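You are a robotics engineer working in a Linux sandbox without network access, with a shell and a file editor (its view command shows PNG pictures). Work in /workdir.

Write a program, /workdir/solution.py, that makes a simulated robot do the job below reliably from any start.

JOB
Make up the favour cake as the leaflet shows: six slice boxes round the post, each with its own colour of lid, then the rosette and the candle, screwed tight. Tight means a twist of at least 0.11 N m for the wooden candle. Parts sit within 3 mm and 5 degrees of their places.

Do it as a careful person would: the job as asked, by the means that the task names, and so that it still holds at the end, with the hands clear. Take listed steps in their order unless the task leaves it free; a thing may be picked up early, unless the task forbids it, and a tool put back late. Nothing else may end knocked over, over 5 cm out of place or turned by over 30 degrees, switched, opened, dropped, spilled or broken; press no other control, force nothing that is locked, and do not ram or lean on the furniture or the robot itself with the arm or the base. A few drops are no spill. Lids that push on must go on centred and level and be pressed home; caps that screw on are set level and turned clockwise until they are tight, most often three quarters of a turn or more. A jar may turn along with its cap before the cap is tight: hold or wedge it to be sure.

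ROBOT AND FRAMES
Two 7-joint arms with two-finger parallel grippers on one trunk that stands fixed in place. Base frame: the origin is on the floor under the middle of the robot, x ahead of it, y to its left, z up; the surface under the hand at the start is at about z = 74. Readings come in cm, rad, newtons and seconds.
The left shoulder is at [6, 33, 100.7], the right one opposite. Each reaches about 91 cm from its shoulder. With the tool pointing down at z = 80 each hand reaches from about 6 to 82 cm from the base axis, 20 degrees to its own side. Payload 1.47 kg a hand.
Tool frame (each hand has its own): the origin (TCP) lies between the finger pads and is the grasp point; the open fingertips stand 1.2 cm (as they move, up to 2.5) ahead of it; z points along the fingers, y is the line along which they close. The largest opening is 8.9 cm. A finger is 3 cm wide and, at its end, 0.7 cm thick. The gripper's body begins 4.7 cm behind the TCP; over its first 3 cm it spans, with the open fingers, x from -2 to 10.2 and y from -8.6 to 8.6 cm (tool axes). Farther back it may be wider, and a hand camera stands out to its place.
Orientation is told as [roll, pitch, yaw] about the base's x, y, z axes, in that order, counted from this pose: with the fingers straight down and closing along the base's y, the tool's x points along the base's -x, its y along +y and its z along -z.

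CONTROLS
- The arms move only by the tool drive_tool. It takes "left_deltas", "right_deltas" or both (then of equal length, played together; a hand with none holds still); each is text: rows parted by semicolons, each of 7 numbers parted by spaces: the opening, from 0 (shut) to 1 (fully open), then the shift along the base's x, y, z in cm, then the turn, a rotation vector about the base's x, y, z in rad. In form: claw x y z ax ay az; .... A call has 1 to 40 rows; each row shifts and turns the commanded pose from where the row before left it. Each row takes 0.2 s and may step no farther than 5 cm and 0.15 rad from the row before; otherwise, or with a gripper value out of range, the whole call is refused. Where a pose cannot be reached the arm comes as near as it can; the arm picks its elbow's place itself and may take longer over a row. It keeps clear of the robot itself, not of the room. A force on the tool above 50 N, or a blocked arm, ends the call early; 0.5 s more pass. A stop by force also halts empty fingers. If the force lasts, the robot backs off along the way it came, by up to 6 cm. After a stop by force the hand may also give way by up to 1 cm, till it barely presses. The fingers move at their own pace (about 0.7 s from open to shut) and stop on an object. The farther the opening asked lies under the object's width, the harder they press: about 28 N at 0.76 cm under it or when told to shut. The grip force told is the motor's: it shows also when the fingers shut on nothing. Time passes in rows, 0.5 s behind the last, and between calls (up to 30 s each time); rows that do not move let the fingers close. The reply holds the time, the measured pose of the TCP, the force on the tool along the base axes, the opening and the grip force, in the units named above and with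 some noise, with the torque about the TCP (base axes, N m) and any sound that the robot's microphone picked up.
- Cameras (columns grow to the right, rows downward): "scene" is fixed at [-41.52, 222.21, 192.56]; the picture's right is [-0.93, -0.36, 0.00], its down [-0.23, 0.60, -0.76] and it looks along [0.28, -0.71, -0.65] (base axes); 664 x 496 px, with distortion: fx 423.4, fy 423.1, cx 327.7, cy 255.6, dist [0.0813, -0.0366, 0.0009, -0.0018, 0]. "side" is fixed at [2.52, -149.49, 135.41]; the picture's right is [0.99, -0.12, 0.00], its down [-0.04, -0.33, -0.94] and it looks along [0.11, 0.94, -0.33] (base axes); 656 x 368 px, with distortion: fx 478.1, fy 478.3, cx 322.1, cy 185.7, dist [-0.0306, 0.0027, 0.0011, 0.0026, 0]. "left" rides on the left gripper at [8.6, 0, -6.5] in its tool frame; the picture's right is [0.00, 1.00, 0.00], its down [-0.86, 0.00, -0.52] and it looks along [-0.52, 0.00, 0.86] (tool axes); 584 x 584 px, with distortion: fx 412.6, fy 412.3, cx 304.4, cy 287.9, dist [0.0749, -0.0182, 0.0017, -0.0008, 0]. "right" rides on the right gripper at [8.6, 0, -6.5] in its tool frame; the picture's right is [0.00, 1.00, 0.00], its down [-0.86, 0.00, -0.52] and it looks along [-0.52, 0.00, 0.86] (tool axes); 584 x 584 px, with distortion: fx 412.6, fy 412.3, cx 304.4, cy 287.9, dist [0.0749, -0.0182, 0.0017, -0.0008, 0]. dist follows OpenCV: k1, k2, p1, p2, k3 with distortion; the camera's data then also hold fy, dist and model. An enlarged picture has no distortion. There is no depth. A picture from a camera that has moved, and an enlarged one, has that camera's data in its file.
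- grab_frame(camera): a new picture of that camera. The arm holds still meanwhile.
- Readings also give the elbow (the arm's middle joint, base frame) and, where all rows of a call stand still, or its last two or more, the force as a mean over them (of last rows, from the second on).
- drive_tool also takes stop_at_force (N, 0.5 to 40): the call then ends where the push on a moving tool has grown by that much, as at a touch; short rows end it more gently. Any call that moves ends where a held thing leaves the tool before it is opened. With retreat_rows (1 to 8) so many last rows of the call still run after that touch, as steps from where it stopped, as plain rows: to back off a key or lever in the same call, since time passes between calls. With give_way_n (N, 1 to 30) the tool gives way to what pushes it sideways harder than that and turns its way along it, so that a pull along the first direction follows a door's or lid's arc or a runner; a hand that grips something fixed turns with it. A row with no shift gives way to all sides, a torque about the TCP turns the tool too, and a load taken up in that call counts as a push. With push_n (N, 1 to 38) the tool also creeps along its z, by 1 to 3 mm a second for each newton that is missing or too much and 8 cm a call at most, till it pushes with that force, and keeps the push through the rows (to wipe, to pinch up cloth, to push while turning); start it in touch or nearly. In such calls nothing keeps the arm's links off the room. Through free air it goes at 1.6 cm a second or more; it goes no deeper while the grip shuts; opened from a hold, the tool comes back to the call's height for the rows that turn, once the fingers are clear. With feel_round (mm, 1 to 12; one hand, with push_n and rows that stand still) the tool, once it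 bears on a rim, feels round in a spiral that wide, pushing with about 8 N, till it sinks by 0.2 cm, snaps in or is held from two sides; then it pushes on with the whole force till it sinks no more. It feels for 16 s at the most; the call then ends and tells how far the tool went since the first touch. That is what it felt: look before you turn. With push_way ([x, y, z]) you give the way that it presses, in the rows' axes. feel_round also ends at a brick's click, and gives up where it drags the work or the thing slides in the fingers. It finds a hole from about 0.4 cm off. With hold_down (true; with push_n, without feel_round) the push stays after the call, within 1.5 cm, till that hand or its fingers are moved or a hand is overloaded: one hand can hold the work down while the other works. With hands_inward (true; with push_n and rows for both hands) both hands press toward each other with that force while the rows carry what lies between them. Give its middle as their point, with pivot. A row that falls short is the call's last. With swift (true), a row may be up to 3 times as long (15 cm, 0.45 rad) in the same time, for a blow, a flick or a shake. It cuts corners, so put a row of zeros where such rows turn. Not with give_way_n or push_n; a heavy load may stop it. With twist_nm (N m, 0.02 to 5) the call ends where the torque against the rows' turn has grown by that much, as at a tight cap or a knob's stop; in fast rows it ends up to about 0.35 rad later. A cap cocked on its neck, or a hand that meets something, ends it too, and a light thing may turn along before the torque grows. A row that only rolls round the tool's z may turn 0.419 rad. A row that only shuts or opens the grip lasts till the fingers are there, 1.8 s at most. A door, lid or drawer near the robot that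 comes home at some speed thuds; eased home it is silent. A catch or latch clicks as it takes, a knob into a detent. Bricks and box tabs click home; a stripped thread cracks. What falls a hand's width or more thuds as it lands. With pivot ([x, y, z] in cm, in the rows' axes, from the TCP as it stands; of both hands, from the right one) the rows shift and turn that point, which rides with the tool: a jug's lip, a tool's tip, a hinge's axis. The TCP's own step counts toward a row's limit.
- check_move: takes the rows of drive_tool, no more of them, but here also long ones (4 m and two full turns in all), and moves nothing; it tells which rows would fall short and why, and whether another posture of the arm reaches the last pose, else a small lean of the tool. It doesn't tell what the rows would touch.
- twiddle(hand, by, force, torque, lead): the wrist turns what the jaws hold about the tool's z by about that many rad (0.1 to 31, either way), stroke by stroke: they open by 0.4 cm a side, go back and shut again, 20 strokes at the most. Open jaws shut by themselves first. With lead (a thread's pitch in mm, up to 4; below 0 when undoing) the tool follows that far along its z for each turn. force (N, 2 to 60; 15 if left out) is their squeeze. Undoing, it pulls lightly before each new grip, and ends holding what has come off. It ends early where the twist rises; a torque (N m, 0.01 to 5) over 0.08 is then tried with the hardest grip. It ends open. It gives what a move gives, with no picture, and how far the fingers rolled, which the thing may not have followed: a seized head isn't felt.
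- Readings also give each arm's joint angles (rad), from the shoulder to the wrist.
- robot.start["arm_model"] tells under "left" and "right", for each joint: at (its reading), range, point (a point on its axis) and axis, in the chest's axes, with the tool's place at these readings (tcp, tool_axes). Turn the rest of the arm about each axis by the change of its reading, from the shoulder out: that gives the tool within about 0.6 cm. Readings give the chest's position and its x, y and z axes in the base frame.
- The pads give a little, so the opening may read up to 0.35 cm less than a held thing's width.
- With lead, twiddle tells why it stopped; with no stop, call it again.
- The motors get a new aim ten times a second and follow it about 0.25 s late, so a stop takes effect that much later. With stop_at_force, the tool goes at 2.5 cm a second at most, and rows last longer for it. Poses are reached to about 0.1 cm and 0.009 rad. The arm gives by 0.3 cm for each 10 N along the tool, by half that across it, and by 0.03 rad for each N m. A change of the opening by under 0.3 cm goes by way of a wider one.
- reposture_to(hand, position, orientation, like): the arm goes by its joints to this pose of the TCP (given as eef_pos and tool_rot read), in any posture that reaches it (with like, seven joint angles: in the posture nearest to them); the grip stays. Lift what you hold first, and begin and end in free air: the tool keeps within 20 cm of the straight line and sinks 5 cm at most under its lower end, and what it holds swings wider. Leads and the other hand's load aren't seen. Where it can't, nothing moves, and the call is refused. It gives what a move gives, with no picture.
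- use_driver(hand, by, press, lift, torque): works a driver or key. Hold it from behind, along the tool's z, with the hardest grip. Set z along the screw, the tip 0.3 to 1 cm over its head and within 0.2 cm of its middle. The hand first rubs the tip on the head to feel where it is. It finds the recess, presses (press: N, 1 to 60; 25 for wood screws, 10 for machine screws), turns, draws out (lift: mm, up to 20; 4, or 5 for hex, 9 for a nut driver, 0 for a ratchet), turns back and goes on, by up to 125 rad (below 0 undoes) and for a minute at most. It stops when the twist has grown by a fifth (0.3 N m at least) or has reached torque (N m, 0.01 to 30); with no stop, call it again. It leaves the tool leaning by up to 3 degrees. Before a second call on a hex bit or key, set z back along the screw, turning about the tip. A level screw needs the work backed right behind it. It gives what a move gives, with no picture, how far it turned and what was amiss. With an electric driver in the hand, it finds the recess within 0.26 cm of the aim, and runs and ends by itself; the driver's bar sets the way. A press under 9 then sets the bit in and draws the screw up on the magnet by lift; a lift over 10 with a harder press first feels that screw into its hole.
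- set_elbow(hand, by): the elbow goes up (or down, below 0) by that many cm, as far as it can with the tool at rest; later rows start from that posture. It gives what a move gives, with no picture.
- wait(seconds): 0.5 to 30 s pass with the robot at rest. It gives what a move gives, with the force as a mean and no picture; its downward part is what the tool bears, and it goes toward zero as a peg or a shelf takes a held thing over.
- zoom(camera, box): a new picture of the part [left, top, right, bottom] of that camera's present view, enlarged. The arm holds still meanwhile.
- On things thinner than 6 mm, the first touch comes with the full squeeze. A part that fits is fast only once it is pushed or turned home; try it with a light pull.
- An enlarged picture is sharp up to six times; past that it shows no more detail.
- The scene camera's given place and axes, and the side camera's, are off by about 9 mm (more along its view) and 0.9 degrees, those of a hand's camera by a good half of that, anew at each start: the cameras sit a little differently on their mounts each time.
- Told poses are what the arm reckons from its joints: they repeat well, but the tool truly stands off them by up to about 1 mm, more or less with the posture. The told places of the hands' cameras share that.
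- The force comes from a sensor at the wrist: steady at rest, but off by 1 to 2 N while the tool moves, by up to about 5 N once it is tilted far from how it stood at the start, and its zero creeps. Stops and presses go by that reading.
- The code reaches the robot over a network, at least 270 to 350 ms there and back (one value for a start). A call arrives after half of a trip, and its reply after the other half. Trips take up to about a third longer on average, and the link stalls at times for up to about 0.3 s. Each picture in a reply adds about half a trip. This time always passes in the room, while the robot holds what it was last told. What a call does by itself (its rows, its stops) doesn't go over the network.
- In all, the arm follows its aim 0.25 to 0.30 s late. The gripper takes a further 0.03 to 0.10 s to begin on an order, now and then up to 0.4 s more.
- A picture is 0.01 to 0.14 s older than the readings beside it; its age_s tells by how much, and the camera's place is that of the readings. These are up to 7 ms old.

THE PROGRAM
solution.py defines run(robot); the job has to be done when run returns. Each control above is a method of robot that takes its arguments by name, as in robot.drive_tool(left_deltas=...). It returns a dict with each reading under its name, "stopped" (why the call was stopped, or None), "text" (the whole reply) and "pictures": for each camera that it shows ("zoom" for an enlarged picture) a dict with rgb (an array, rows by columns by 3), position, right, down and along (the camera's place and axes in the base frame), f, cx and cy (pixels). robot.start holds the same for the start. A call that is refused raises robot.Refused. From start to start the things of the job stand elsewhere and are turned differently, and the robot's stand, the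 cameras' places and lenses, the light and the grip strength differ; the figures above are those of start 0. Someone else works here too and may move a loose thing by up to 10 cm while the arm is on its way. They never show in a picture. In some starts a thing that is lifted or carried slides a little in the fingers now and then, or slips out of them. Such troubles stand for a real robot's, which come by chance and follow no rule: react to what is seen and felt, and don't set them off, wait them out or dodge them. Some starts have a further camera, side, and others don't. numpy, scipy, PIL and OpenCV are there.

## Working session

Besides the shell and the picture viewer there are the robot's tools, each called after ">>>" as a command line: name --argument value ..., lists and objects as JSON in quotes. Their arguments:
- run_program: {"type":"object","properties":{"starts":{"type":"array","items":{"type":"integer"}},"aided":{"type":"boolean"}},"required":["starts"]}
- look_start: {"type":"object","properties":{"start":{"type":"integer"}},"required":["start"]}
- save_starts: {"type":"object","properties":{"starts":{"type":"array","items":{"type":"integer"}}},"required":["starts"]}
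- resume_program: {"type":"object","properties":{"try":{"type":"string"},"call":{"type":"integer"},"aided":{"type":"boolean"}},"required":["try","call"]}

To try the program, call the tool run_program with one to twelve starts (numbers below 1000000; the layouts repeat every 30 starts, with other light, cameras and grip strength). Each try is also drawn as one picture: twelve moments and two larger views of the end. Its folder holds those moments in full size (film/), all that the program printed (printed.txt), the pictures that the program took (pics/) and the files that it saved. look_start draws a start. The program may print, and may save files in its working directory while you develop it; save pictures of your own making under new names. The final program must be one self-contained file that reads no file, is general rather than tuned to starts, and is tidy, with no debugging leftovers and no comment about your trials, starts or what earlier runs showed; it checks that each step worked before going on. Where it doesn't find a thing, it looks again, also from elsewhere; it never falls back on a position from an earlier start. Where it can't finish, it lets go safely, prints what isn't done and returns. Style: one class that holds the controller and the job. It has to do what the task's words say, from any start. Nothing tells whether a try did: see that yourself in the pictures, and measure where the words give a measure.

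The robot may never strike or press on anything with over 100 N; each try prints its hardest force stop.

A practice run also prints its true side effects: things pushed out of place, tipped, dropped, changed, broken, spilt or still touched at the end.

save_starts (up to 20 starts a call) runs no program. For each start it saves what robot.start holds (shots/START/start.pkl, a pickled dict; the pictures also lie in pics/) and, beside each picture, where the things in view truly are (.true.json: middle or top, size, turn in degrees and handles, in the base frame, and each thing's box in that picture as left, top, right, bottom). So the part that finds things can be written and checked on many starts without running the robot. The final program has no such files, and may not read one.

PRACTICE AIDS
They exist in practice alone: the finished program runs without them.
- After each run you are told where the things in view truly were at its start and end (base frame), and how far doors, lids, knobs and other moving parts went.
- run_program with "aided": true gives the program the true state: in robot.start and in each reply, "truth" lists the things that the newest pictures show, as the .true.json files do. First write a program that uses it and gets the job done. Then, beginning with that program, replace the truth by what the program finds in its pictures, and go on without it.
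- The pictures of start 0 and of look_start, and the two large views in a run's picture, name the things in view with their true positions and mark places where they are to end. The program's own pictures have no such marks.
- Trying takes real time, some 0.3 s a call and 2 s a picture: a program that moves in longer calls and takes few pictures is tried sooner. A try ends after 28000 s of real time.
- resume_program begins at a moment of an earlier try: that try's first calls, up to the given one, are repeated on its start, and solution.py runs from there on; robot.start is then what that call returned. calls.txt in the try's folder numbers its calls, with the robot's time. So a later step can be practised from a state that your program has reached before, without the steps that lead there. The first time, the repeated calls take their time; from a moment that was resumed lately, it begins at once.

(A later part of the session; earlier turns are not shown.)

```bash
cd /workdir; cat runs/010_start6/log.txt | cut -c1-200 | tail -75
```

```text
  29.1 c14  look #5 overview left
  32.4 c15  drive l 9  [29.92, 46.06, 101.99] F [0.3, 0.2, 0.0] Tz 0.01 yaw 3.134 ff 0.1 w 8.88  
  33.8 c16  drive r 2  [32.04, -43.99, 101.97] F [0.4, 0.1, 0.2] Tz -0.01 yaw -3.141 ff 0.1 w 8.88  
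  33.8 c17  look #6 overview right
  36.6 c18  drive r 6  [52.96, -51.99, 101.98] F [0.1, 0.1, 0.0] Tz -0.02 yaw -3.14 ff 0.1 w 8.88  
  36.6 c19  look #7 overview right
  39.4 c20  drive r 6  [72.0, -41.96, 102.0] F [0.1, 0.2, 0.0] Tz -0.02 yaw 3.135 ff 0.0 w 8.88  
  39.4 c21  look #8 overview right
  42.6 c22  drive r 8  [71.96, -14.05, 102.0] F [0.2, 0.0, 0.1] Tz 0.01 yaw -3.135 ff 0.0 w 8.88  
  42.6 c23  look #9 overview right
  45.4 c24  drive r 6  [53.04, -18.04, 101.96] F [0.2, 0.0, -0.1] Tz 0.0 yaw 3.138 ff 0.1 w 8.88  
  45.4 c25  look #10 overview right
  48.2 c26  drive r 6  [31.99, -14.0, 101.95] F [0.2, -0.2, -0.4] Tz 0.01 yaw 3.141 ff 0.1 w 8.88  
  48.2 c27  look #11 overview right
  48.2 c27  found in #9 board None [ 59.5 -11.5  74. ] tilt 0 sup 0.51 suits 0.79 seen 0.97 [cake  err [-0.42 -0.55  0.09] yaw -0.7 tilt 0.1/0]
  48.2 c27  found in #10 board None [ 59.8 -11.6  74. ] tilt 0 sup 0.51 suits 0.82 seen 1.00 [cake  err [-0.14 -0.56  0.08] yaw 0.1 tilt 0.0/0]
  56.0 c28  drive r 8  [63.0, -10.29, 100.98] F [0.0, -0.2, -0.1] Tz 0.01 yaw -2.759 ff 0.1 w 8.88  
  57.3 c29  drive r 2  [63.02, -10.26, 100.75] F [-0.1, -0.4, 0.2] Tz 0.0 yaw -2.761 ff 0.1 w 8.88  
  57.3 c30  look #12 calibrate right
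         fit board sup 0.84 suits 0.75 seen 1.00 d=[-0.233, 0.322, 0.847, 0.001, 0.0, -0.006] [cake  err [ 0.16 -0.31  0.92] yaw -0.2 tilt 0.1/0]
         fit board sup 0.84 suits 0.75 seen 1.00 d=[-0.005, 0.006, 0.03, 0.003, 0.001, 0.0] [cake  err [ 0.16 -0.31  0.95] yaw -0.2 tilt 0.2/0]
  57.3 c30  SOLVE_CAMERA 1 misfit 0.3 [-0.003, -0.376, 0.796, -0.003, -0.0, -0.0] [cake  err [ 0.09 -0.33  0.08] yaw -0.2 tilt 0.0/0] cpu 0.0
  61.5 c31  drive r 13  [60.12, -11.91, 88.52] F [-0.2, 0.0, 0.1] Tz 0.01 yaw -1.263 ff 0.0 w 8.88  
  61.5 c32  look #13 calibrate right
         fit board sup 0.11 suits 0.38 seen 1.00 d=[1.581, -0.094, 0.008, -0.001, -0.001, 0.003] [cake  err [-6.6  -0.61  0.08] yaw -0.1 tilt 0.1/0]
         fit board sup 0.12 suits 0.39 seen 1.00 d=[0.004, 0.043, -0.002, -0.002, -0.001, 0.0] [cake  err [-6.54 -0.61  0.08] yaw -0.0 tilt 0.2/0]
         fit board sup 0.02 suits 0.31 seen 1.00 d=[-0.042, 0.112, -0.001, 0.0, 0.0, 0.0] [cake  err [-6.65  1.08  0.07] yaw -0.2 tilt 0.0/0]
  61.5 c32  found in #13 board None [ 66.6 -12.5  74. ] tilt 0 sup 0.89 suits 0.87 seen 0.92 [cake  err [-0.03 -0.16  0.07] yaw 0.1 tilt 0.0/0]
  66.1 c33  drive r 14  [65.46, -12.81, 86.57] F [-0.2, 0.0, 0.2] Tz 0.0 yaw -2.815 ff 0.1 w 8.88  
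  66.1 c34  look #14 calibrate right
         fit board sup 0.89 suits 0.78 seen 0.98 d=[0.157, 0.071, -0.017, -0.001, -0.001, -0.0] [cake  err [ 0.05 -0.31  0.06] yaw 0.0 tilt 0.1/0]
         fit board sup 0.88 suits 0.78 seen 0.98 d=[-0.001, 0.0, -0.001, -0.0, -0.0, 0.0] [cake  err [ 0.06 -0.3   0.06] yaw 0.0 tilt 0.1/0]
  66.1 c34  SOLVE_CAMERA 2 misfit 34.1 [9.162, 3.079, 1.813, 0.099, 0.194, -0.243] [cake  err [  1.1  -12.17   0.08] yaw 17.3 tilt 0.0/0] cpu 0.0
  70.9 c35  drive r 15  [67.59, -23.88, 88.54] F [0.0, 0.0, 0.1] Tz 0.02 yaw 1.777 ff 0.0 w 8.88  
  70.9 c36  look #15 calibrate right
         fit board sup 0.09 suits 0.24 seen 0.48 d=[-0.335, -1.008, 0.082, -0.0, 0.002, -0.013] [cake  err [  0.04 -12.23   0.16] yaw 16.5 tilt 0.1/0]
         fit board sup 0.10 suits 0.27 seen 0.48 d=[-0.006, 0.025, 0.145, -0.001, -0.004, -0.001] [cake  err [  0.06 -12.19   0.3 ] yaw 16.5 tilt 0.2/0]
         fit board sup 0.03 suits 0.22 seen 0.41 d=[-0.254, 0.114, -0.0, 0.0, 0.0, -0.001] [cake  err [  0.84 -12.05   0.07] yaw 17.2 tilt 0.0/0]
  76.8 c37  drive r 19  [68.27, -23.72, 93.18] F [-0.2, -0.1, 0.0] Tz 0.01 yaw -2.203 ff 0.1 w 8.88  
  76.8 c38  look #16 calibrate right
         fit board sup 0.10 suits 0.47 seen 0.58 d=[-0.62, -0.071, -0.126, -0.0, -0.0, -0.002] [cake  err [  0.8  -11.61  -0.05] yaw 17.2 tilt 0.0/0]
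         fit board sup 0.10 suits 0.47 seen 0.61 d=[0.062, -0.012, -0.417, -0.013, -0.003, 0.004] [cake  err [  0.86 -11.65  -0.47] yaw 17.4 tilt 0.8/0]
         fit board sup 0.09 suits 0.47 seen 0.58 d=[-0.37, 0.466, -0.002, 0.0, 0.0, 0.015] [cake  err [  0.73 -11.7    0.07] yaw 18.2 tilt 0.0/0]
  76.8 c38  found in #16 board None [ 73.6 -21.5  74. ] tilt 0 sup 0.51 suits 0.80 seen 0.57 [cake  err [ 7.02 -9.21  0.07] yaw 16.4 tilt 0.0/0]
  81.5 c39  drive r 14  [74.38, -22.04, 93.17] F [-0.3, -0.4, -0.1] Tz 0.01 yaw 2.512 ff 0.2 w 8.88  
  81.5 c40  look #17 calibrate right
         fit board sup 0.14 suits 0.44 seen 0.57 d=[1.649, 0.956, -0.022, -0.003, -0.006, -0.016] [cake  err [  8.5  -10.4    0.05] yaw 15.5 tilt 0.4/0]
         fit board sup 0.14 suits 0.44 seen 0.57 d=[0.041, -0.006, 0.086, 0.018, -0.004, -0.01] [cake  err [  8.43 -10.45   0.14] yaw 14.9 tilt 1.0/0]
         fit board sup 0.04 suits 0.42 seen 0.62 d=[-0.028, -0.084, -0.002, -0.0, -0.0, 0.006] [cake  err [ 7.   -9.3   0.07] yaw 16.7 tilt 0.0/0]
  85.4 c41  drive r 9  [71.79, -21.77, 101.01] F [-0.2, -0.2, 0.0] Tz 0.01 yaw -2.978 ff 0.1 w 8.88  
  85.4 c42  look #18 calibrate right
         fit board sup 0.07 suits 0.36 seen 0.90 d=[-0.202, -1.068, -0.168, -0.002, -0.001, 0.025] [cake  err [ 5.96 -9.39 -0.09] yaw 17.8 tilt 0.1/0]
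         fit board sup 0.09 suits 0.36 seen 0.89 d=[-0.145, -0.074, -0.068, -0.0, -0.002, 0.006] [cake  err [ 5.84 -9.28 -0.16] yaw 18.2 tilt 0.2/0]
         fit board sup 0.05 suits 0.39 seen 0.90 d=[0.485, -0.014, 0.002, -0.0, -0.0, 0.006] [cake  err [ 7.51 -9.23  0.08] yaw 16.7 tilt 0.0/0]
  90.3 c43  drive r 14  [73.69, -22.21, 88.56] F [-0.2, -0.4, 0.2] Tz 0.0 yaw -1.471 ff 0.1 w 8.88  
  90.3 c44  look #19 calibrate right
         fit board sup 0.14 suits 0.48 seen 0.39 d=[0.775, -0.855, -0.025, 0.001, 0.002, 0.014] [cake  err [  6.49 -10.24   0.05] yaw 17.2 tilt 0.1/0]
         fit board sup 0.14 suits 0.48 seen 0.38 d=[-0.017, -0.012, 0.001, 0.0, 0.003, 0.003] [cake  err [  6.48 -10.25   0.05] yaw 17.4 tilt 0.3/0]
         fit board sup 0.03 suits 0.48 seen 0.42 d=[0.617, -0.015, 0.001, 0.0, -0.0, -0.018] [cake  err [ 7.64 -9.23  0.08] yaw 15.3 tilt 0.0/0]
  90.3 c44  found in #19 board None [ 76.9 -14.6  74. ] tilt 0 sup 0.66 suits 0.86 seen 0.34 [cake  err [10.26 -2.29  0.07] yaw 16.3 tilt 0.0/0]
  94.7 c45  drive r 13  [75.63, -14.8, 86.63] F [-0.4, -0.1, 0.1] Tz 0.01 yaw -2.89 ff 0.0 w 8.88  
  94.7 c46  look #20 calibrate right
         fit board sup 0.25 suits 0.43 seen 0.22 d=[-0.766, 1.852, 0.628, 0.005, 0.001, -0.0] [cake  err [11.71 -0.93  0.7 ] yaw 16.3 tilt 0.3/0]
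         fit board sup 0.31 suits 0.46 seen 0.20 d=[0.027, 0.18, 0.8, 0.025, -0.002, -0.003] [cake  err [11.79 -0.93  1.5 ] yaw 16.2 tilt 1.7/0]
         fit board sup 0.12 suits 0.39 seen 0.33 d=[0.244, -0.357, 0.0, -0.0, -0.0, 0.011] [cake  err [10.5  -2.64  0.08] yaw 17.0 tilt 0.0/0]
  98.5 c47  drive r 9  [75.49, -17.05, 93.06] F [-0.2, -0.4, 0.0] Tz 0.0 yaw -2.084 ff 0.0 w 8.88  
  98.5 c48  look #21 calibrate right
         fit board sup 0.08 suits 0.33 seen 0.58 d=[-0.928, 0.034, 0.023, -0.0, -0.001, 0.003] [cake  err [ 9.97 -1.4   0.1 ] yaw 16.5 tilt 0.0/0]
         fit board sup 0.08 suits 0.32 seen 0.58 d=[-0.005, 0.067, 0.037, -0.003, -0.001, -0.001] [cake  err [10.04 -1.36  0.13] yaw 16.4 tilt 0.2/0]
         fit board sup 0.03 suits 0.32 seen 0.66 d=[0.157, -0.356, 0.001, -0.0, -0.0, 0.011] [cake  err [10.42 -2.64  0.08] yaw 17.0 tilt 0.0/0]
 103.6 c49  drive r 16  [74.43, -13.12, 93.07] F [-0.2, 0.0, 0.4] Tz 0.01 yaw 2.597 ff 0.2 w 8.88  
 103.6 c50  look #22 calibrate right
         fit board sup 0.08 suits 0.50 seen 0.57 d=[-1.015, 0.555, -0.096, 0.001, 0.002, 0.002] [cake  err [10.43 -1.15 -0.02] yaw 16.4 tilt 0.1/0]
         fit board sup 0.10 suits 0.50 seen 0.57 d=[-0.007, 0.007, -0.118, 0.006, 0.004, 0.001] [cake  err [10.42 -1.16 -0.14] yaw 16.5 tilt 0.5/0]
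         fit board sup 0.06 suits 0.46 seen 0.65 d=[-0.184, 0.089, -0.001, 0.0, -0.0, 0.002] [cake  err [10.08 -2.2   0.07] yaw 16.5 tilt 0.0/0]
```

```bash
cd /workdir && sed -n '/SNAP 0/,$p' runs/010_start7/log.txt | cut -c1-200 | head -120
```

```text
  90.3 c47  SNAP 0 cream box
 112.7 c48  drive l 15  [30.01, 45.87, 101.98] F [-0.4, 0.0, 0.3] Tz -0.01 yaw -3.14 ff 0.1 w 8.88  
 114.0 c49  drive l 2  [29.96, 46.14, 101.99] F [0.0, -0.1, -0.2] Tz 0.0 yaw -3.14 ff 0.1 w 8.88  
 115.2 c50  drive l 2  [30.02, 45.96, 101.97] F [0.1, 0.0, -0.1] Tz -0.01 yaw -3.137 ff 0.0 w 8.88  
 120.7 c51  drive r 23  [69.3, -25.72, 87.51] F [-0.1, 0.5, -0.1] Tz -0.01 yaw -0.649 ff 0.1 w 2.16  
 120.7 c52  look #20 pick right
         fit box sup 0.90 suits 0.93 seen 1.00 d=[-0.025, -0.093, 0.016, -0.0, -0.001, -0.0] [cream err [0.09 0.03 0.05] yaw -0.4 tilt 0.1/0]
         fit box sup 0.84 suits 0.91 seen 1.00 d=[0.002, 0.001, 0.006, -0.0, -0.0, -0.0] [cream err [ 1.17 -0.8   0.05] yaw 119.6 tilt 0.1/0]
         fit box sup 0.77 suits 0.91 seen 1.00 d=[0.002, 0.0, 0.007, -0.0, -0.001, -0.0] [cream err [1.35 0.55 0.05] yaw -120.4 tilt 0.1/0]
 122.9 c53  drive r 3  [69.29, -25.81, 83.5] F [-0.1, 0.3, 0.0] Tz -0.01 yaw -0.649 ff 0.1 w 2.16  
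 126.2 c54  drive r 12 {'stop_at_force': 4.0} [69.32, -25.84, 78.36] F [0.0, -0.2, 0.0] Tz 0.0 yaw -0.658 ff 0.1 w 2.16  
 127.6 c55  drive r 2  [69.33, -25.84, 78.4] F [0.3, -0.1, -0.1] Tz 0.0 yaw -0.656 ff 27.0 w 0.55  
 129.3 c56  drive r 4  [69.41, -25.83, 81.06] F [0.1, 0.3, -0.7] Tz 0.0 yaw -0.656 ff 26.5 w 0.55  
 129.3 c57  look #21 pick right
         fit box sup 0.80 suits 0.87 seen 0.71 d=[0.055, 0.082, -0.048, -0.006, -0.006, 0.002] [cream err [0.07 0.14 0.09] yaw 0.3 tilt 0.5/0]
         fit box sup 0.81 suits 0.87 seen 0.71 d=[0.079, 0.075, -0.081, -0.002, -0.005, 0.004] [cream err [0.05 0.14 0.11] yaw 0.2 tilt 0.3/0]
 129.3 c57  PICK cream box right lean 0 cost 2.5 -> True cpu 0.6
 132.6 c58  drive r 9  [72.83, -10.39, 81.92] F [-0.2, 0.0, -0.7] Tz 0.0 yaw -0.532 ff 26.7 w 0.55  
 133.6 c59  drive r 2  [72.82, -10.17, 81.98] F [-0.2, 0.0, -0.2] Tz -0.01 yaw -0.53 ff 26.9 w 0.55  
 134.7 c60  drive r 2  [72.84, -10.06, 81.95] F [0.0, -0.1, -0.7] Tz 0.0 yaw -0.531 ff 27.2 w 0.55  
 134.7 c60  MISS [-0.56 -1.28  0.13] 0.016
 134.7 c60  INSERT -> False missing [] cpu 0.0
 136.1 c61  drive r 4  [72.75, -10.09, 84.06] F [0.0, 0.5, -0.7] Tz -0.01 yaw -0.531 ff 26.8 w 0.55  
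 137.5 c62  drive r 2  [72.73, -10.15, 84.97] F [0.1, 0.5, -0.5] Tz 0.0 yaw -0.531 ff 26.8 w 0.55  
 138.7 c63  drive r 2  [72.81, -10.1, 84.94] F [-0.3, 0.0, -0.6] Tz -0.01 yaw -0.531 ff 26.6 w 0.55  
 141.4 c64  drive r 8  [61.56, -26.16, 81.41] F [0.1, 0.3, -0.4] Tz 0.0 yaw -0.532 ff 26.8 w 0.55  
 144.7 c65  drive r 15 {'stop_at_force': 3.0} [61.62, -26.15, 78.37] F [0.4, 0.6, 0.4] Tz 0.0 yaw -0.532 ff 26.9 w 0.55 STOP stopped in row 13 (right hand): the force on the tool changed by as much as
 144.7 c65  MISS [ 0.   -0.03  0.95] 0.004
 146.2 c66  drive r 2  [61.61, -26.16, 78.37] F [0.1, 0.1, -0.1] Tz 0.0 yaw -0.532 ff 0.0 w 2.21  
 148.2 c67  drive r 6  [61.61, -26.08, 87.42] F [-0.3, 0.6, -0.2] Tz 0.0 yaw -0.532 ff 0.1 w 2.21  
 153.9 c68  drive r 24  [54.97, -24.1, 101.95] F [-0.3, 0.3, 0.2] Tz -0.03 yaw -3.142 ff 0.1 w 8.88  
 153.9 c69  look #22 overview right
         fit board sup 0.73 suits 0.79 seen 0.95 d=[0.017, 0.08, -0.006, -0.0, 0.001, 0.001] [cake  err [0.03 0.05 0.07] yaw -0.1 tilt 0.0/0]
 153.9 c69  found in #22 box cream [ 62. -24.  74.] tilt 0 sup 0.82 suits 0.84 seen 1.00 [cream err [0.02 0.06 0.03] yaw 0.3 tilt 0.0/0]
 153.9 c69  SEARCH -> None missing [] cpu 0.9
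 153.9 c69  GET_RID -> None missing [] cpu 1.0
 153.9 c69  SNAP 1 cream box
 157.9 c70  drive r 9  [61.61, -26.08, 87.39] F [-0.3, 0.1, 0.1] Tz 0.0 yaw 2.606 ff 0.1 w 2.16  
 157.9 c71  look #23 pick right
         fit box sup 0.89 suits 0.85 seen 1.00 d=[0.03, -0.055, -0.0, 0.0, 0.001, 0.0] [cream err [0.05 0.   0.03] yaw 0.3 tilt 0.0/0]
         fit box sup 0.80 suits 0.81 seen 1.00 d=[0.0, -0.0, -0.0, -0.0, 0.0, -0.0] [cream err [ 1.23 -0.69  0.03] yaw 120.3 tilt 0.0/0]
         fit box sup 0.78 suits 0.82 seen 1.00 d=[0.003, -0.001, 0.0, 0.0, 0.0, -0.0] [cream err [1.24 0.67 0.03] yaw -119.7 tilt 0.0/0]
 160.2 c72  drive r 3  [61.6, -26.1, 83.44] F [-0.6, 0.1, 0.2] Tz 0.0 yaw 2.606 ff 0.0 w 2.16  
 163.3 c73  drive r 11 {'stop_at_force': 4.0} [61.65, -26.13, 78.5] F [-0.1, 0.4, -0.2] Tz 0.0 yaw 2.606 ff 0.1 w 2.16  
 164.7 c74  drive r 2  [61.65, -26.13, 78.51] F [-0.2, 0.3, -0.1] Tz 0.0 yaw 2.606 ff 27.2 w 0.55  
 166.4 c75  drive r 4  [61.64, -26.08, 80.96] F [0.1, 0.2, -0.8] Tz -0.01 yaw 2.606 ff 27.5 w 0.55  
 166.4 c76  look #24 pick right
         fit box sup 0.80 suits 0.84 seen 0.73 d=[0.019, -0.066, 0.051, -0.002, -0.002, -0.001] [cream err [ 0.11 -0.02  0.06] yaw 0.3 tilt 0.3/0]
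         fit box sup 0.81 suits 0.84 seen 0.73 d=[0.004, -0.071, 0.074, 0.002, -0.003, 0.001] [cream err [ 0.1  -0.    0.05] yaw 0.3 tilt 0.1/0]
 166.4 c76  PICK cream box right lean 0 cost 2.3 -> True cpu 0.6
 170.5 c77  drive r 12  [72.38, -10.21, 85.96] F [0.0, -0.1, -0.6] Tz 0.0 yaw 2.615 ff 27.1 w 0.55  
 170.5 c77  MISS [-0.96 -1.56  4.04] 0.004
 170.5 c77  INSERT -> False missing [] cpu 0.1
 172.6 c78  drive r 4  [72.25, -10.25, 87.63] F [0.0, 0.3, -0.4] Tz -0.01 yaw 2.615 ff 27.0 w 0.55  
 173.7 c79  drive r 3  [72.27, -10.22, 88.06] F [0.2, 0.4, -0.4] Tz 0.0 yaw 2.615 ff 27.2 w 0.55  
 174.7 c80  drive r 2  [72.17, -10.28, 88.34] F [-0.1, 0.5, -0.3] Tz 0.0 yaw 2.615 ff 26.9 w 0.55  
 174.7 c80  MISS [-0.21 -0.07 -0.62] 0.009
 178.0 c81  drive r 8  [61.54, -26.06, 81.56] F [0.3, 0.1, -0.3] Tz -0.01 yaw 2.614 ff 26.8 w 0.55  
 181.4 c82  drive r 15 {'stop_at_force': 3.0} [61.58, -26.04, 78.51] F [0.0, 0.4, -0.1] Tz -0.01 yaw 2.614 ff 27.3 w 0.55 STOP stopped in row 13 (right hand): the force on the tool changed by as much 
 181.4 c82  MISS [0.02 0.04 0.99] 0.002
 182.9 c83  drive r 2  [61.58, -26.05, 78.51] F [0.1, 0.1, -0.1] Tz 0.0 yaw 2.614 ff 0.0 w 2.21  
 184.9 c84  drive r 6  [61.55, -26.01, 87.51] F [-0.2, -0.1, 0.0] Tz -0.01 yaw 2.614 ff 0.1 w 2.21  
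 187.6 c85  drive r 9  [54.96, -23.97, 102.01] F [-0.4, 0.5, 0.3] Tz -0.04 yaw -3.138 ff 0.0 w 8.88  
 187.6 c86  look #25 overview right
         fit board sup 0.69 suits 0.71 seen 0.95 d=[0.055, -0.007, -0.005, -0.0, 0.001, -0.002] [cake  err [0.09 0.04 0.07] yaw -0.2 tilt 0.1/0]
 187.6 c86  found in #25 box cream [ 62. -24.  74.] tilt 0 sup 0.79 suits 0.82 seen 1.00 [cream err [0.09 0.04 0.03] yaw -0.4 tilt 0.0/0]
 187.6 c86  SEARCH -> None missing [] cpu 0.8
 187.6 c86  GET_RID -> None missing [] cpu 0.9
 187.6 c86  SNAP 2 cream box
 191.7 c87  drive r 9  [61.67, -25.96, 87.46] F [-0.2, 0.6, 0.4] Tz 0.0 yaw 2.607 ff 0.0 w 2.23  
 191.7 c88  look #26 pick right
         fit box sup 0.90 suits 0.83 seen 1.00 d=[-0.019, -0.027, 0.003, 0.0, 0.001, -0.0] [cream err [0.07 0.01 0.03] yaw -0.4 tilt 0.0/0]
         fit box sup 0.80 suits 0.83 seen 1.00 d=[0.0, -0.001, 0.001, -0.0, 0.0, -0.001] [cream err [ 1.25 -0.68  0.03] yaw 119.6 tilt 0.0/0]
         fit box sup 0.77 suits 0.82 seen 1.00 d=[0.003, -0.0, 0.002, 0.0, 0.0, -0.001] [cream err [1.26 0.69 0.03] yaw -120.4 tilt 0.0/0]
 194.0 c89  drive r 3  [61.53, -25.97, 83.42] F [0.2, 0.3, -0.3] Tz -0.01 yaw 2.616 ff 0.0 w 2.23  
 197.1 c90  drive r 11 {'stop_at_force': 4.0} [61.53, -26.02, 78.38] F [0.1, 0.3, -0.2] Tz -0.01 yaw 2.607 ff 0.1 w 2.23  
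 198.5 c91  drive r 2  [61.53, -26.01, 78.4] F [0.0, 0.3, -0.2] Tz -0.01 yaw 2.609 ff 26.5 w 0.55  
 200.1 c92  drive r 4  [61.54, -26.01, 81.02] F [0.2, 0.2, -0.8] Tz -0.01 yaw 2.609 ff 26.4 w 0.55  
 200.1 c93  look #27 pick right
         fit box sup 0.80 suits 0.84 seen 0.73 d=[0.037, -0.097, -0.06, 0.005, -0.005, 0.003] [cream err [0.03 0.08 0.06] yaw 0.3 tilt 0.4/0]
         fit box sup 0.80 suits 0.84 seen 0.73 d=[0.058, -0.09, -0.088, 0.001, -0.005, 0.001] [cream err [0.04 0.07 0.08] yaw 0.4 tilt 0.3/0]
 200.1 c93  PICK cream box right lean 0 cost 2.3 -> True cpu 0.6
 204.3 c94  drive r 12  [72.33, -10.22, 85.99] F [0.1, 0.4, -0.5] Tz 0.0 yaw 2.616 ff 26.6 w 0.55  
 204.3 c94  MISS [-1.02 -1.55  4.18] 0.004
 204.3 c94  INSERT -> False missing [] cpu 0.1
 206.1 c95  drive r 4  [72.07, -10.33, 88.86] F [0.0, 0.4, -0.7] Tz -0.01 yaw 2.616 ff 26.6 w 0.55  
 207.2 c96  drive r 2  [72.07, -10.32, 88.85] F [0.2, 0.3, -0.5] Tz -0.01 yaw 2.616 ff 27.0 w 0.55  
 208.4 c97  drive r 2  [72.14, -10.39, 88.94] F [0.0, 0.2, -0.3] Tz -0.01 yaw 2.616 ff 27.3 w 0.55  
 211.1 c98  drive r 8  [61.46, -26.03, 81.36] F [-0.2, 0.4, -0.5] Tz -0.01 yaw 2.618 ff 27.1 w 0.55  
 214.4 c99  drive r 15 {'stop_at_force': 3.0} [61.47, -26.02, 78.42] F [-0.3, 0.3, 0.2] Tz 0.0 yaw 2.618 ff 26.7 w 0.55 STOP stopped in row 12 (right hand): the force on the tool changed by as much as
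 214.4 c99  MISS [-0.05  0.06  1.01] 0.006
 215.8 c100 drive r 2  [61.49, -26.03, 78.43] F [-0.1, 0.3, -0.1] Tz 0.0 yaw 2.618 ff 0.0 w 2.21  
 217.9 c101 drive r 6  [61.43, -25.95, 87.45] F [-0.3, 0.3, 0.0] Tz -0.02 yaw 2.616 ff 0.0 w 2.21  
 220.5 c102 drive r 9  [54.94, -23.92, 102.03] F [-0.1, 0.5, 0.2] Tz -0.05 yaw 3.141 ff 0.0 w 8.88  
 220.5 c103 look #28 overview right
         fit board sup 0.70 suits 0.74 seen 0.95 d=[-0.031, 0.014, -0.003, -0.0, 0.001, 0.002] [cake  err [0.05 0.05 0.07] yaw -0.1 tilt 0.0/0]
 220.5 c103 found in #28 box cream [ 61.9 -23.9  74. ] tilt 0 sup 0.80 suits 0.83 seen 1.00 [cream err [0.01 0.08 0.03] yaw -0.2 tilt 0.0/0]
 220.5 c103 SEARCH -> None missing [] cpu 0.6
 220.5 c103 GET_RID -> None missing [] cpu 0.7
 220.5 c103 SNAP 3 cream box
 224.2 c104 drive r 9  [61.54, -25.94, 87.42] F [0.0, 0.1, -0.3] Tz -0.01 yaw 2.613 ff 0.0 w 2.16  
 224.2 c105 look #29 pick right
         fit box sup 0.90 suits 0.84 seen 1.00 d=[0.027, -0.026, 0.001, 0.0, 0.001, 0.001] [cream err [0.04 0.05 0.03] yaw -0.2 tilt 0.0/0]
         fit box sup 0.80 suits 0.80 seen 1.00 d=[0.001, -0.001, 0.0, -0.0, 0.0, -0.0] [cream err [ 1.21 -0.64  0.03] yaw 119.8 tilt 0.0/0]
         fit box sup 0.78 suits 0.81 seen 1.00 d=[0.003, -0.001, 0.0, 0.0, 0.0, -0.0] [cream err [1.22 0.73 0.03] yaw -120.2 tilt 0.0/0]
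 226.5 c106 drive r 3  [61.54, -25.96, 83.45] F [0.0, 0.1, -0.3] Tz 0.0 yaw 2.613 ff 0.0 w 2.16  
 229.6 c107 drive r 11 {'stop_at_force': 4.0} [61.56, -25.98, 78.42] F [0.2, 0.3, 0.1] Tz 0.0 yaw 2.613 ff 0.0 w 2.16  
 231.2 c108 drive r 2  [61.55, -25.98, 78.42] F [0.2, 0.2, -0.1] Tz 0.0 yaw 2.613 ff 27.0 w 0.55  
 232.8 c109 drive r 4  [61.54, -26.01, 81.04] F [0.0, 0.3, -0.3] Tz -0.01 yaw 2.618 ff 26.5 w 0.55  
 232.8 c110 look #30 pick right
         fit box sup 0.81 suits 0.84 seen 0.73 d=[0.029, -0.09, -0.021, 0.007, 0.001, 0.001] [cream err [0.1  0.08 0.03] yaw -0.1 tilt 0.3/1]
         fit box sup 0.80 suits 0.84 seen 0.73 d=[0.037, -0.087, -0.03, 0.006, 0.002, 0.001] [cream err [0.1  0.08 0.04] yaw -0.1 tilt 0.2/1]
 232.8 c110 PICK cream box right lean 0 cost 2.3 -> True cpu 0.6
 236.2 c111 drive r 12  [72.37, -10.1, 85.99] F [-0.1, 0.0, -0.3] Tz -0.02 yaw 2.618 ff 27.4 w 0.55  
 236.2 c111 MISS [-0.98 -1.45  4.14] 0.007
 236.2 c111 INSERT -> False missing [] cpu 0.1
 237.4 c112 drive r 4  [72.26, -10.14, 87.4] F [0.1, 0.1, -0.3] Tz -0.01 yaw 2.618 ff 27.0 w 0.55  
 238.7 c113 drive r 3  [72.2, -10.22, 88.24] F [0.0, 0.5, -0.5] Tz -0.01 yaw 2.618 ff 26.1 w 0.55  
 239.7 c114 drive r 2  [72.14, -10.25, 88.48] F [0.0, -0.2, -0.6] Tz -0.01 yaw 2.618 ff 27.1 w 0.55  
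 239.7 c114 MISS [-0.23 -0.15 -0.51] 0.009
```

```bash
cd /workdir && grep -v "^         fit\|^         off" runs/010_start4/log.txt | grep -v " drive .*[0-9]  $" | sed -n '/SNAP 0/,$p' | cut -c1-200 | head -120
```

```text
 100.7 c50  SNAP 0 cream box
 132.2 c53  look #20 pick right
 140.8 c58  look #21 pick right
 140.8 c58  PICK cream box right lean 20 cost 6.5 -> True cpu 0.6
 145.1 c59  MISS [-2.14 -4.36  1.13] 0.365
 145.1 c59  INSERT -> False missing [] cpu 0.0
 148.7 c62  MISS [-0.04 -0.18 -0.4 ] 0.007
 154.3 c64  drive r 15 {'stop_at_force': 3.0} [64.57, -10.13, 78.8] F [0.6, 0.4, 0.1] Tz -0.01 yaw -2.735 ff 26.1 w 0.58 STOP stopped in row 13 (right hand): the force on the tool changed by as much a
 154.3 c64  MISS [ 0.05 -0.03  1.01] 0.003
 160.1 c68  look #22 overview right
 160.1 c68  found in #22 box cream [ 65. -12.  74.] tilt 0 sup 0.81 suits 0.81 seen 1.00 [cream err [-0.05  0.03  0.03] yaw 0.1 tilt 0.0/0]
 160.1 c68  SEARCH -> None missing [] cpu 0.5
 160.1 c68  GET_RID -> None missing [] cpu 0.6
 160.1 c68  SNAP 1 cream box
 169.2 c71  look #23 pick left
 177.8 c76  look #24 pick left
 177.8 c76  PICK cream box left lean 10 cost 4.8 -> True cpu 0.5
 181.4 c78  look #25 line_up left
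 183.9 c80  look #26 line_up left
 186.8 c82  look #27 line_up left
 190.4 c83  drive l 9 {'stop_at_force': 3.5} [70.53, 4.15, 79.96] F [0.5, 0.9, 0.4] Tz -0.01 yaw 2.152 ff 25.9 w 0.58 STOP stopped in row 9 (left hand): the force on the tool changed by as much as was
 190.4 c83  MISS [0.03 0.02 0.32] 0.002
 190.4 c84  look #28 insert left
 190.4 c84  INSERT -> True missing [] cpu 1.1
 194.8 c87  look #29 attempt left
 194.8 c87  SETTLE cream box True off [0.068 0.016 0.003] [cream err [0.07 0.09 0.05] yaw 0.0 tilt 0.0/0] cpu 0.2
 194.8 c87  SNAP 2 brown box
 200.7 c89  look #30 pick left
 209.4 c94  look #31 pick left
 209.4 c94  PICK brown box left lean 0 cost 2.6 -> True cpu 0.6
 216.5 c97  look #32 line_up left
 219.3 c99  look #33 line_up left
 222.7 c100 drive l 9 {'stop_at_force': 3.5} [70.09, 11.82, 79.4] F [0.2, 0.4, -0.1] Tz 0.01 yaw -2.044 ff 25.8 w 0.58 STOP stopped in row 9 (left hand): the force on the tool changed by as much as wa
 222.7 c100 MISS [0.01 0.04 0.27] 0.005
 222.7 c101 look #34 insert left
 222.7 c101 INSERT -> True missing [] cpu 0.9
 227.1 c104 look #35 attempt left
 227.1 c104 SETTLE brown box True off [0.038 0.025 0.001] [brown err [0.11 0.08 0.05] yaw -0.2 tilt 0.0/0] cpu 0.1
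 227.1 c104 SNAP 3 pink box
 238.2 c109 look #36 pick right
 247.1 c114 look #37 pick right
 247.1 c114 PICK pink box right lean 0 cost 2.8 -> True cpu 0.5
 253.6 c117 MISS [-0.24 -0.32  0.57] 0.009
 253.6 c117 INSERT -> False missing [] cpu 0.0
 263.0 c122 drive r 15 {'stop_at_force': 3.0} [65.18, -15.11, 78.44] F [0.2, 0.4, 0.0] Tz -0.02 yaw -3.082 ff 25.8 w 0.58 STOP stopped in row 12 (right hand): the force on the tool changed by as much 
 263.0 c122 MISS [0.01 0.05 1.02] 0.003
 268.6 c126 look #38 overview right
 268.6 c126 found in #38 box pink [ 65.  -11.9  74. ] tilt 0 sup 0.71 suits 0.76 seen 1.00 [pink  err [-0.01  0.09  0.03] yaw 0.2 tilt 0.0/0]
 268.6 c126 SEARCH -> None missing [] cpu 0.5
 268.6 c126 GET_RID -> None missing [] cpu 0.6
 268.6 c126 SNAP 4 pink box
 271.8 c128 look #39 pick right
 280.8 c133 look #40 pick right
 280.8 c133 PICK pink box right lean 0 cost 2.0 -> True cpu 0.5
 287.7 c137 look #41 line_up right
 289.6 c138 MISS [ 0.13 -2.26  1.13] 0.012
 289.6 c138 INSERT -> False missing [] cpu 0.3
 293.2 c141 MISS [-0.14 -0.08 -0.35] 0.000
 298.9 c143 drive r 15 {'stop_at_force': 3.0} [65.18, -15.15, 78.46] F [-0.2, 0.4, 0.1] Tz 0.0 yaw -3.089 ff 25.7 w 0.58 STOP stopped in row 13 (right hand): the force on the tool changed by as much a
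 298.9 c143 MISS [0.05 0.01 1.  ] 0.004
 304.5 c147 look #42 overview right
 304.5 c147 found in #42 box pink [ 65.1 -11.9  74. ] tilt 0 sup 0.73 suits 0.78 seen 1.00 [pink  err [-0.03  0.06  0.03] yaw -0.2 tilt 0.0/0]
 304.5 c147 SEARCH -> None missing [] cpu 0.5
 304.5 c147 GET_RID -> None missing [] cpu 0.6
 304.5 c147 SNAP 5 pink box
 307.7 c149 look #43 pick right
 316.6 c154 look #44 pick right
 316.6 c154 PICK pink box right lean 0 cost 2.0 -> True cpu 0.5
 322.3 c158 look #45 line_up right
 324.2 c159 MISS [ 0.2  -2.26  1.22] 0.010
 324.2 c159 INSERT -> False missing [] cpu 0.3
 327.8 c162 MISS [-0.09 -0.2  -0.28] 0.008
 333.5 c164 drive r 15 {'stop_at_force': 3.0} [65.21, -15.15, 78.5] F [0.3, -0.5, -0.2] Tz 0.0 yaw -3.108 ff 25.9 w 0.58 STOP stopped in row 13 (right hand): the force on the tool changed by as much a
 333.5 c164 MISS [ 0.1  -0.02  1.04] 0.006
 339.4 c168 look #46 overview right
 339.4 c168 found in #46 box pink [ 65.1 -11.9  74. ] tilt 0 sup 0.72 suits 0.76 seen 1.00 [pink  err [0.01 0.07 0.03] yaw -0.3 tilt 0.0/0]
 339.4 c168 SEARCH -> None missing [] cpu 0.5
 339.4 c168 GET_RID -> None missing [] cpu 0.5
 339.4 c168 SNAP 6 pink box
 342.5 c170 look #47 pick right
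 351.4 c175 look #48 pick right
 351.4 c175 PICK pink box right lean 0 cost 2.0 -> True cpu 0.5
 357.2 c179 look #49 line_up right
 359.1 c180 MISS [ 0.17 -2.27  1.07] 0.013
 359.1 c180 INSERT -> False missing [] cpu 0.3
 368.4 c185 drive r 15 {'stop_at_force': 3.0} [65.13, -15.11, 78.47] F [0.0, 0.5, -0.1] Tz -0.01 yaw -3.107 ff 25.5 w 0.58 STOP stopped in row 12 (right hand): the force on the tool changed by as much
 368.4 c185 MISS [0.02 0.01 1.  ] 0.004
 374.0 c189 look #50 overview right
 374.0 c189 found in #50 box pink [ 65.  -11.9  74. ] tilt 0 sup 0.72 suits 0.75 seen 1.00 [pink  err [-0.06  0.09  0.03] yaw -0.2 tilt 0.0/0]
 374.0 c189 SEARCH -> None missing [] cpu 0.5
 374.0 c189 GET_RID -> None missing [] cpu 0.6
 374.0 c189 SNAP 7 pink box
 377.2 c191 look #51 pick right
 386.0 c196 look #52 pick right
 386.0 c196 PICK pink box right lean 0 cost 2.0 -> True cpu 0.5
 391.8 c200 look #53 line_up right
 393.6 c201 MISS [-0.07 -2.23  1.12] 0.009
 393.6 c201 INSERT -> False missing [] cpu 0.2
 403.0 c206 drive r 15 {'stop_at_force': 3.0} [65.19, -15.18, 78.44] F [-0.2, 0.3, -0.1] Tz -0.01 yaw -3.088 ff 25.5 w 0.58 STOP stopped in row 13 (right hand): the force on the tool changed by as muc
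 403.0 c206 MISS [-0.02 -0.04  0.99] 0.001
 408.7 c210 look #54 overview right
 408.7 c210 found in #54 box pink [ 65. -12.  74.] tilt 0 sup 0.71 suits 0.76 seen 1.00 [pink  err [0.   0.1  0.03] yaw -0.1 tilt 0.0/0]
 408.7 c210 SEARCH -> None missing [] cpu 0.4
 408.7 c210 GET_RID -> None missing [] cpu 0.5
 408.7 c210 SNAP 8 pink box
 411.7 c212 look #55 pick right
 420.5 c217 look #56 pick right
 420.5 c217 PICK pink box right lean 0 cost 2.0 -> True cpu 0.5
 425.1 c220 look #57 line_up right
 427.0 c221 MISS [-0.   -2.08  1.17] 0.004
 427.0 c221 INSERT -> False missing [] cpu 0.3
 430.6 c224 MISS [ 0.   -0.13 -0.42] 0.003
 436.2 c226 drive r 15 {'stop_at_force': 3.0} [65.26, -15.05, 78.44] F [0.2, 0.0, 0.2] Tz 0.0 yaw -3.091 ff 26.0 w 0.58 STOP stopped in row 12 (right hand): the force on the tool changed by as much as
 436.2 c226 MISS [0.04 0.12 1.  ] 0.003
 441.9 c230 look #58 overview right
 441.9 c230 found in #58 box pink [ 65.1 -11.9  74. ] tilt 0 sup 0.74 suits 0.76 seen 1.00 [pink  err [-0.02  0.02  0.03] yaw -0.4 tilt 0.0/0]
 441.9 c230 SEARCH -> None missing [] cpu 0.5
 441.9 c230 GET_RID -> None missing [] cpu 0.6
```

```bash
cd /workdir && cat > dev/brief.sh <<'EOF'
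#!/bin/sh
grep -v "^         fit\|^         off" /workdir/runs/$1/log.txt | grep -v " drive .*[0-9]  $" | grep -v "look #\|force on the tool changed by as much" | sed -n '/SNAP/,$p' | cut -c1-${2:-170}
EOF
sh dev/brief.sh 010_start5 | sed -n '20,130p'
```

```text
 272.0 c126 PICK cream box right lean 10 cost 5.7 -> True cpu 0.6
 288.0 c133 MISS [ 0.04 -0.02  0.21] 0.001
 288.0 c134 INSERT -> True missing [] cpu 1.6
 292.6 c137 SETTLE cream box True off [0.027 0.006 0.003] [cream err [0.15 0.04 0.04] yaw -0.2 tilt 0.0/0] cpu 0.2
 292.6 c137 SNAP 5 brown box
 311.1 c145 PICK brown box left lean 10 cost 4.7 -> True cpu 0.6
 316.6 c146 MISS [1.12 1.59 7.15] 0.027
 316.6 c146 INSERT -> False missing [] cpu 0.2
 320.2 c149 MISS [ 0.13  0.27 -1.  ] 0.008
 321.4 c150 MISS [11.98  9.67  9.27] 0.005
 322.5 c151 MISS [14.41  9.33  8.83] 0.014
 323.7 c152 MISS [8.28 9.21 8.68] 0.010
 325.0 c153 MISS [ 8.27 12.18  8.63] 0.010
 326.1 c154 MISS [ 5.26 12.18  8.62] 0.010
 327.3 c155 MISS [16.34  8.68  8.14] 0.018
 328.4 c156 MISS [ 4.45 12.39  8.02] 0.800
 329.5 c157 MISS [17.91  8.1   7.41] 0.015
 330.8 c158 MISS [ 8.85 11.07  7.41] 0.016
 332.2 c159 MISS [12.38  3.6   5.08] 0.010
 333.4 c160 MISS [9.04 3.47 4.88] 0.015
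 334.6 c161 MISS [13.61  3.32  4.31] 0.008
 335.8 c162 MISS [13.38  6.21  4.31] 0.018
 337.5 c163 MISS [5.01 0.13 1.63] 0.011
 338.7 c164 MISS [-3.91  9.13  1.6 ] 0.010
 339.8 c165 MISS [5.16 9.02 1.56] 0.013
 340.9 c166 MISS [-0.86  9.04  1.56] 0.010
 342.0 c167 MISS [2.14 9.04 1.56] 0.010
 348.5 c170 MISS [ 0.03 -0.08  1.02] 0.005
 358.9 c175 found in #54 box brown [ 32.3 -11.8  74. ] tilt 0 sup 0.79 suits 0.75 seen 1.00 [brown err [0.18 0.06 0.04] yaw -0.1 tilt 0.0/0]
 358.9 c175 SEARCH -> None missing [] cpu 0.9
 358.9 c175 GET_RID -> None missing [] cpu 1.1
 358.9 c175 SNAP 6 brown box
 374.7 c182 PICK brown box right lean 0 cost 1.6 -> True cpu 0.5
 387.3 c189 MISS [ 0.02 -0.01  0.23] 0.005
 387.3 c190 INSERT -> True missing [] cpu 1.1
 391.8 c193 SETTLE brown box True off [0.028 0.014 0.002] [brown err [ 0.17 -0.02  0.04] yaw -0.3 tilt 0.0/0] cpu 0.2
 391.8 c193 SNAP 7 cream lid
 404.9 c200 PICK cream lid right lean 0 cost 2.3 -> True cpu 0.5
 418.9 c206 MISS [ 0.05 -0.03  0.26] 0.005
 420.7 c207 MISS [ 0.03 -0.02  0.38] 0.011
 420.7 c208 INSERT -> True missing [] cpu 1.4
 427.1 c212 SETTLE cream lid True off [0.098 0.008 0.005] [cream err [0.17 0.03 0.01] yaw -0.7 tilt 0.0/0] cpu 0.5
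 427.1 c212 SNAP 8 brown lid
 440.8 c219 PICK brown lid right lean 0 cost 1.9 -> True cpu 0.6
 454.7 c226 MISS [-0.02  0.04  0.24] 0.006
 456.4 c227 MISS [0.02 0.04 0.42] 0.004
 473.9 c239 MISS [0.01 0.03 0.32] 0.005
 475.6 c240 MISS [0.03 0.01 0.46] 0.008
 493.3 c252 MISS [-0.01 -0.    0.33] 0.007
 495.3 c253 MISS [ 0.07 -0.01  0.51] 0.005
 498.2 c255 INSERT -> False missing [] cpu 5.2
 506.4 c259 MISS [0.01 0.05 2.14] 0.009
 518.8 c265 found in #84 lid brown [62.  8. 74.] tilt 0 sup 0.92 suits 0.91 seen 1.00 [brown err [ 0.02 -0.11  0.01] yaw 0.6 tilt 0.0/0]
 518.8 c265 SEARCH -> None missing [] cpu 0.7
 518.8 c265 GET_RID -> None missing [] cpu 0.8
 518.8 c265 SNAP 9 brown lid
 538.5 c274 PICK brown lid right lean 0 cost 3.0 -> True cpu 0.6
 549.0 c279 MISS [0.06 0.04 0.26] 0.005
 550.8 c280 MISS [0.07 0.04 0.42] 0.006
 550.8 c281 INSERT -> True missing [] cpu 1.1
 557.1 c285 SETTLE brown lid True off [0.106 0.028 0.003] [brown err [0.19 0.07 0.03] yaw -0.5 tilt 0.0/0] cpu 0.2
 557.1 c285 SNAP 10 pink lid
 570.5 c292 PICK pink lid right lean 0 cost 2.4 -> True cpu 0.6
 582.0 c297 MISS [ 0.06 -0.03  0.2 ] 0.007
 583.5 c298 MISS [ 0.08 -0.03  0.36] 0.008
 583.5 c299 INSERT -> True missing [] cpu 1.1
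 589.9 c303 SETTLE pink lid False off [0.123 0.111 0.087] [pink  err [ 0.03 -0.02  0.11] yaw -1.8 tilt 4.9/0] cpu 0.2
 600.0 c309 SEARCH -> None missing ['lid'] cpu 2.3
 600.0 c309 SNAP 11 pink lid
 617.0 c317 PICK pink lid left lean 10 cost 4.9 -> True cpu 0.6
 621.4 c318 MISS [ 2.36 13.39  3.44] 0.533
 621.4 c318 INSERT -> False missing ['lid'] cpu 0.2
 625.1 c321 MISS [ 0.03  0.25 -0.93] 0.007
 631.1 c323 MISS [ 0.03 -0.12  1.01] 0.003
 636.7 c327 found in #102 lid pink [62.1 11.9 74. ] tilt 0 sup 0.95 suits 0.94 seen 1.00 [pink  err [ 0.04 -0.17  0.  ] yaw 0.6 tilt 0.0/0]
 642.7 c331 SEARCH -> None missing ['lid'] cpu 1.5
 642.7 c331 GET_RID -> None missing ['lid'] cpu 1.6
 642.7 c331 SNAP 12 pink lid
 655.3 c338 PICK pink lid left lean 10 cost 4.1 -> True cpu 0.5
 659.2 c339 MISS [ 0.65 10.37  3.42] 0.194
 659.2 c339 INSERT -> False missing ['lid'] cpu 0.1
 662.8 c342 MISS [ 0.2   0.35 -1.29] 0.013
 668.8 c344 MISS [-0.08 -0.1   1.  ] 0.008
 675.2 c348 found in #107 lid pink [62.  11.9 74. ] tilt 0 sup 0.96 suits 0.94 seen 1.00 [pink  err [ 0.11 -0.23  0.  ] yaw 0.1 tilt 0.0/0]
 681.3 c352 SEARCH -> None missing ['lid'] cpu 1.9
 681.3 c352 GET_RID -> None missing ['lid'] cpu 2.0
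 681.3 c352 SNAP 13 pink lid
 694.8 c359 PICK pink lid left lean 10 cost 4.1 -> True cpu 0.7
 698.7 c360 MISS [ 0.43 10.07  3.58] 0.077
 698.7 c360 INSERT -> False missing ['lid'] cpu 0.2
 702.4 c363 MISS [ 0.13  0.3  -1.15] 0.014
 708.5 c365 MISS [0.05 0.   0.95] 0.003
 714.8 c369 found in #112 lid pink [62.1 12.  74. ] tilt 0 sup 0.96 suits 0.94 seen 1.00 [pink  err [ 0.06 -0.2   0.  ] yaw 0.5 tilt 0.0/0]
 722.0 c373 SEARCH -> None missing ['lid'] cpu 2.9
 722.0 c373 GET_RID -> None missing ['lid'] cpu 3.0
 722.0 c373 SNAP 14 pink lid
 735.6 c380 PICK pink lid left lean 10 cost 4.0 -> True cpu 0.7
 739.5 c381 MISS [0.39 9.79 3.51] 0.032
 739.5 c381 INSERT -> False missing ['lid'] cpu 0.2
 743.4 c384 MISS [ 0.04  0.35 -0.65] 0.012
 749.4 c386 MISS [0.03 0.01 0.99] 0.005
 756.0 c390 found in #117 lid pink [62.1 12.  74. ] tilt 0 sup 0.96 suits 0.94 seen 1.00 [pink  err [ 0.06 -0.22  0.  ] yaw -0.1 tilt 0.0/0]
 762.9 c394 SEARCH -> None missing ['lid'] cpu 2.5
 762.9 c394 GET_RID -> None missing ['lid'] cpu 2.6
 762.9 c394 SNAP 15 pink lid
 776.2 c401 PICK pink lid left lean 10 cost 4.0 -> True cpu 0.6
 780.1 c402 MISS [0.26 9.74 3.49] 0.007
 780.1 c402 INSERT -> False missing ['lid'] cpu 0.2
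 784.0 c405 MISS [ 0.14  0.32 -0.38] 0.011
 790.1 c407 MISS [ 0.08 -0.08  0.94] 0.006
 796.5 c411 found in #122 lid pink [62.1 11.9 74. ] tilt 0 sup 0.95 suits 0.94 seen 1.00 [pink  err [ 0.08 -0.24  0.  ] yaw 0.6 tilt 0.0/0]
```

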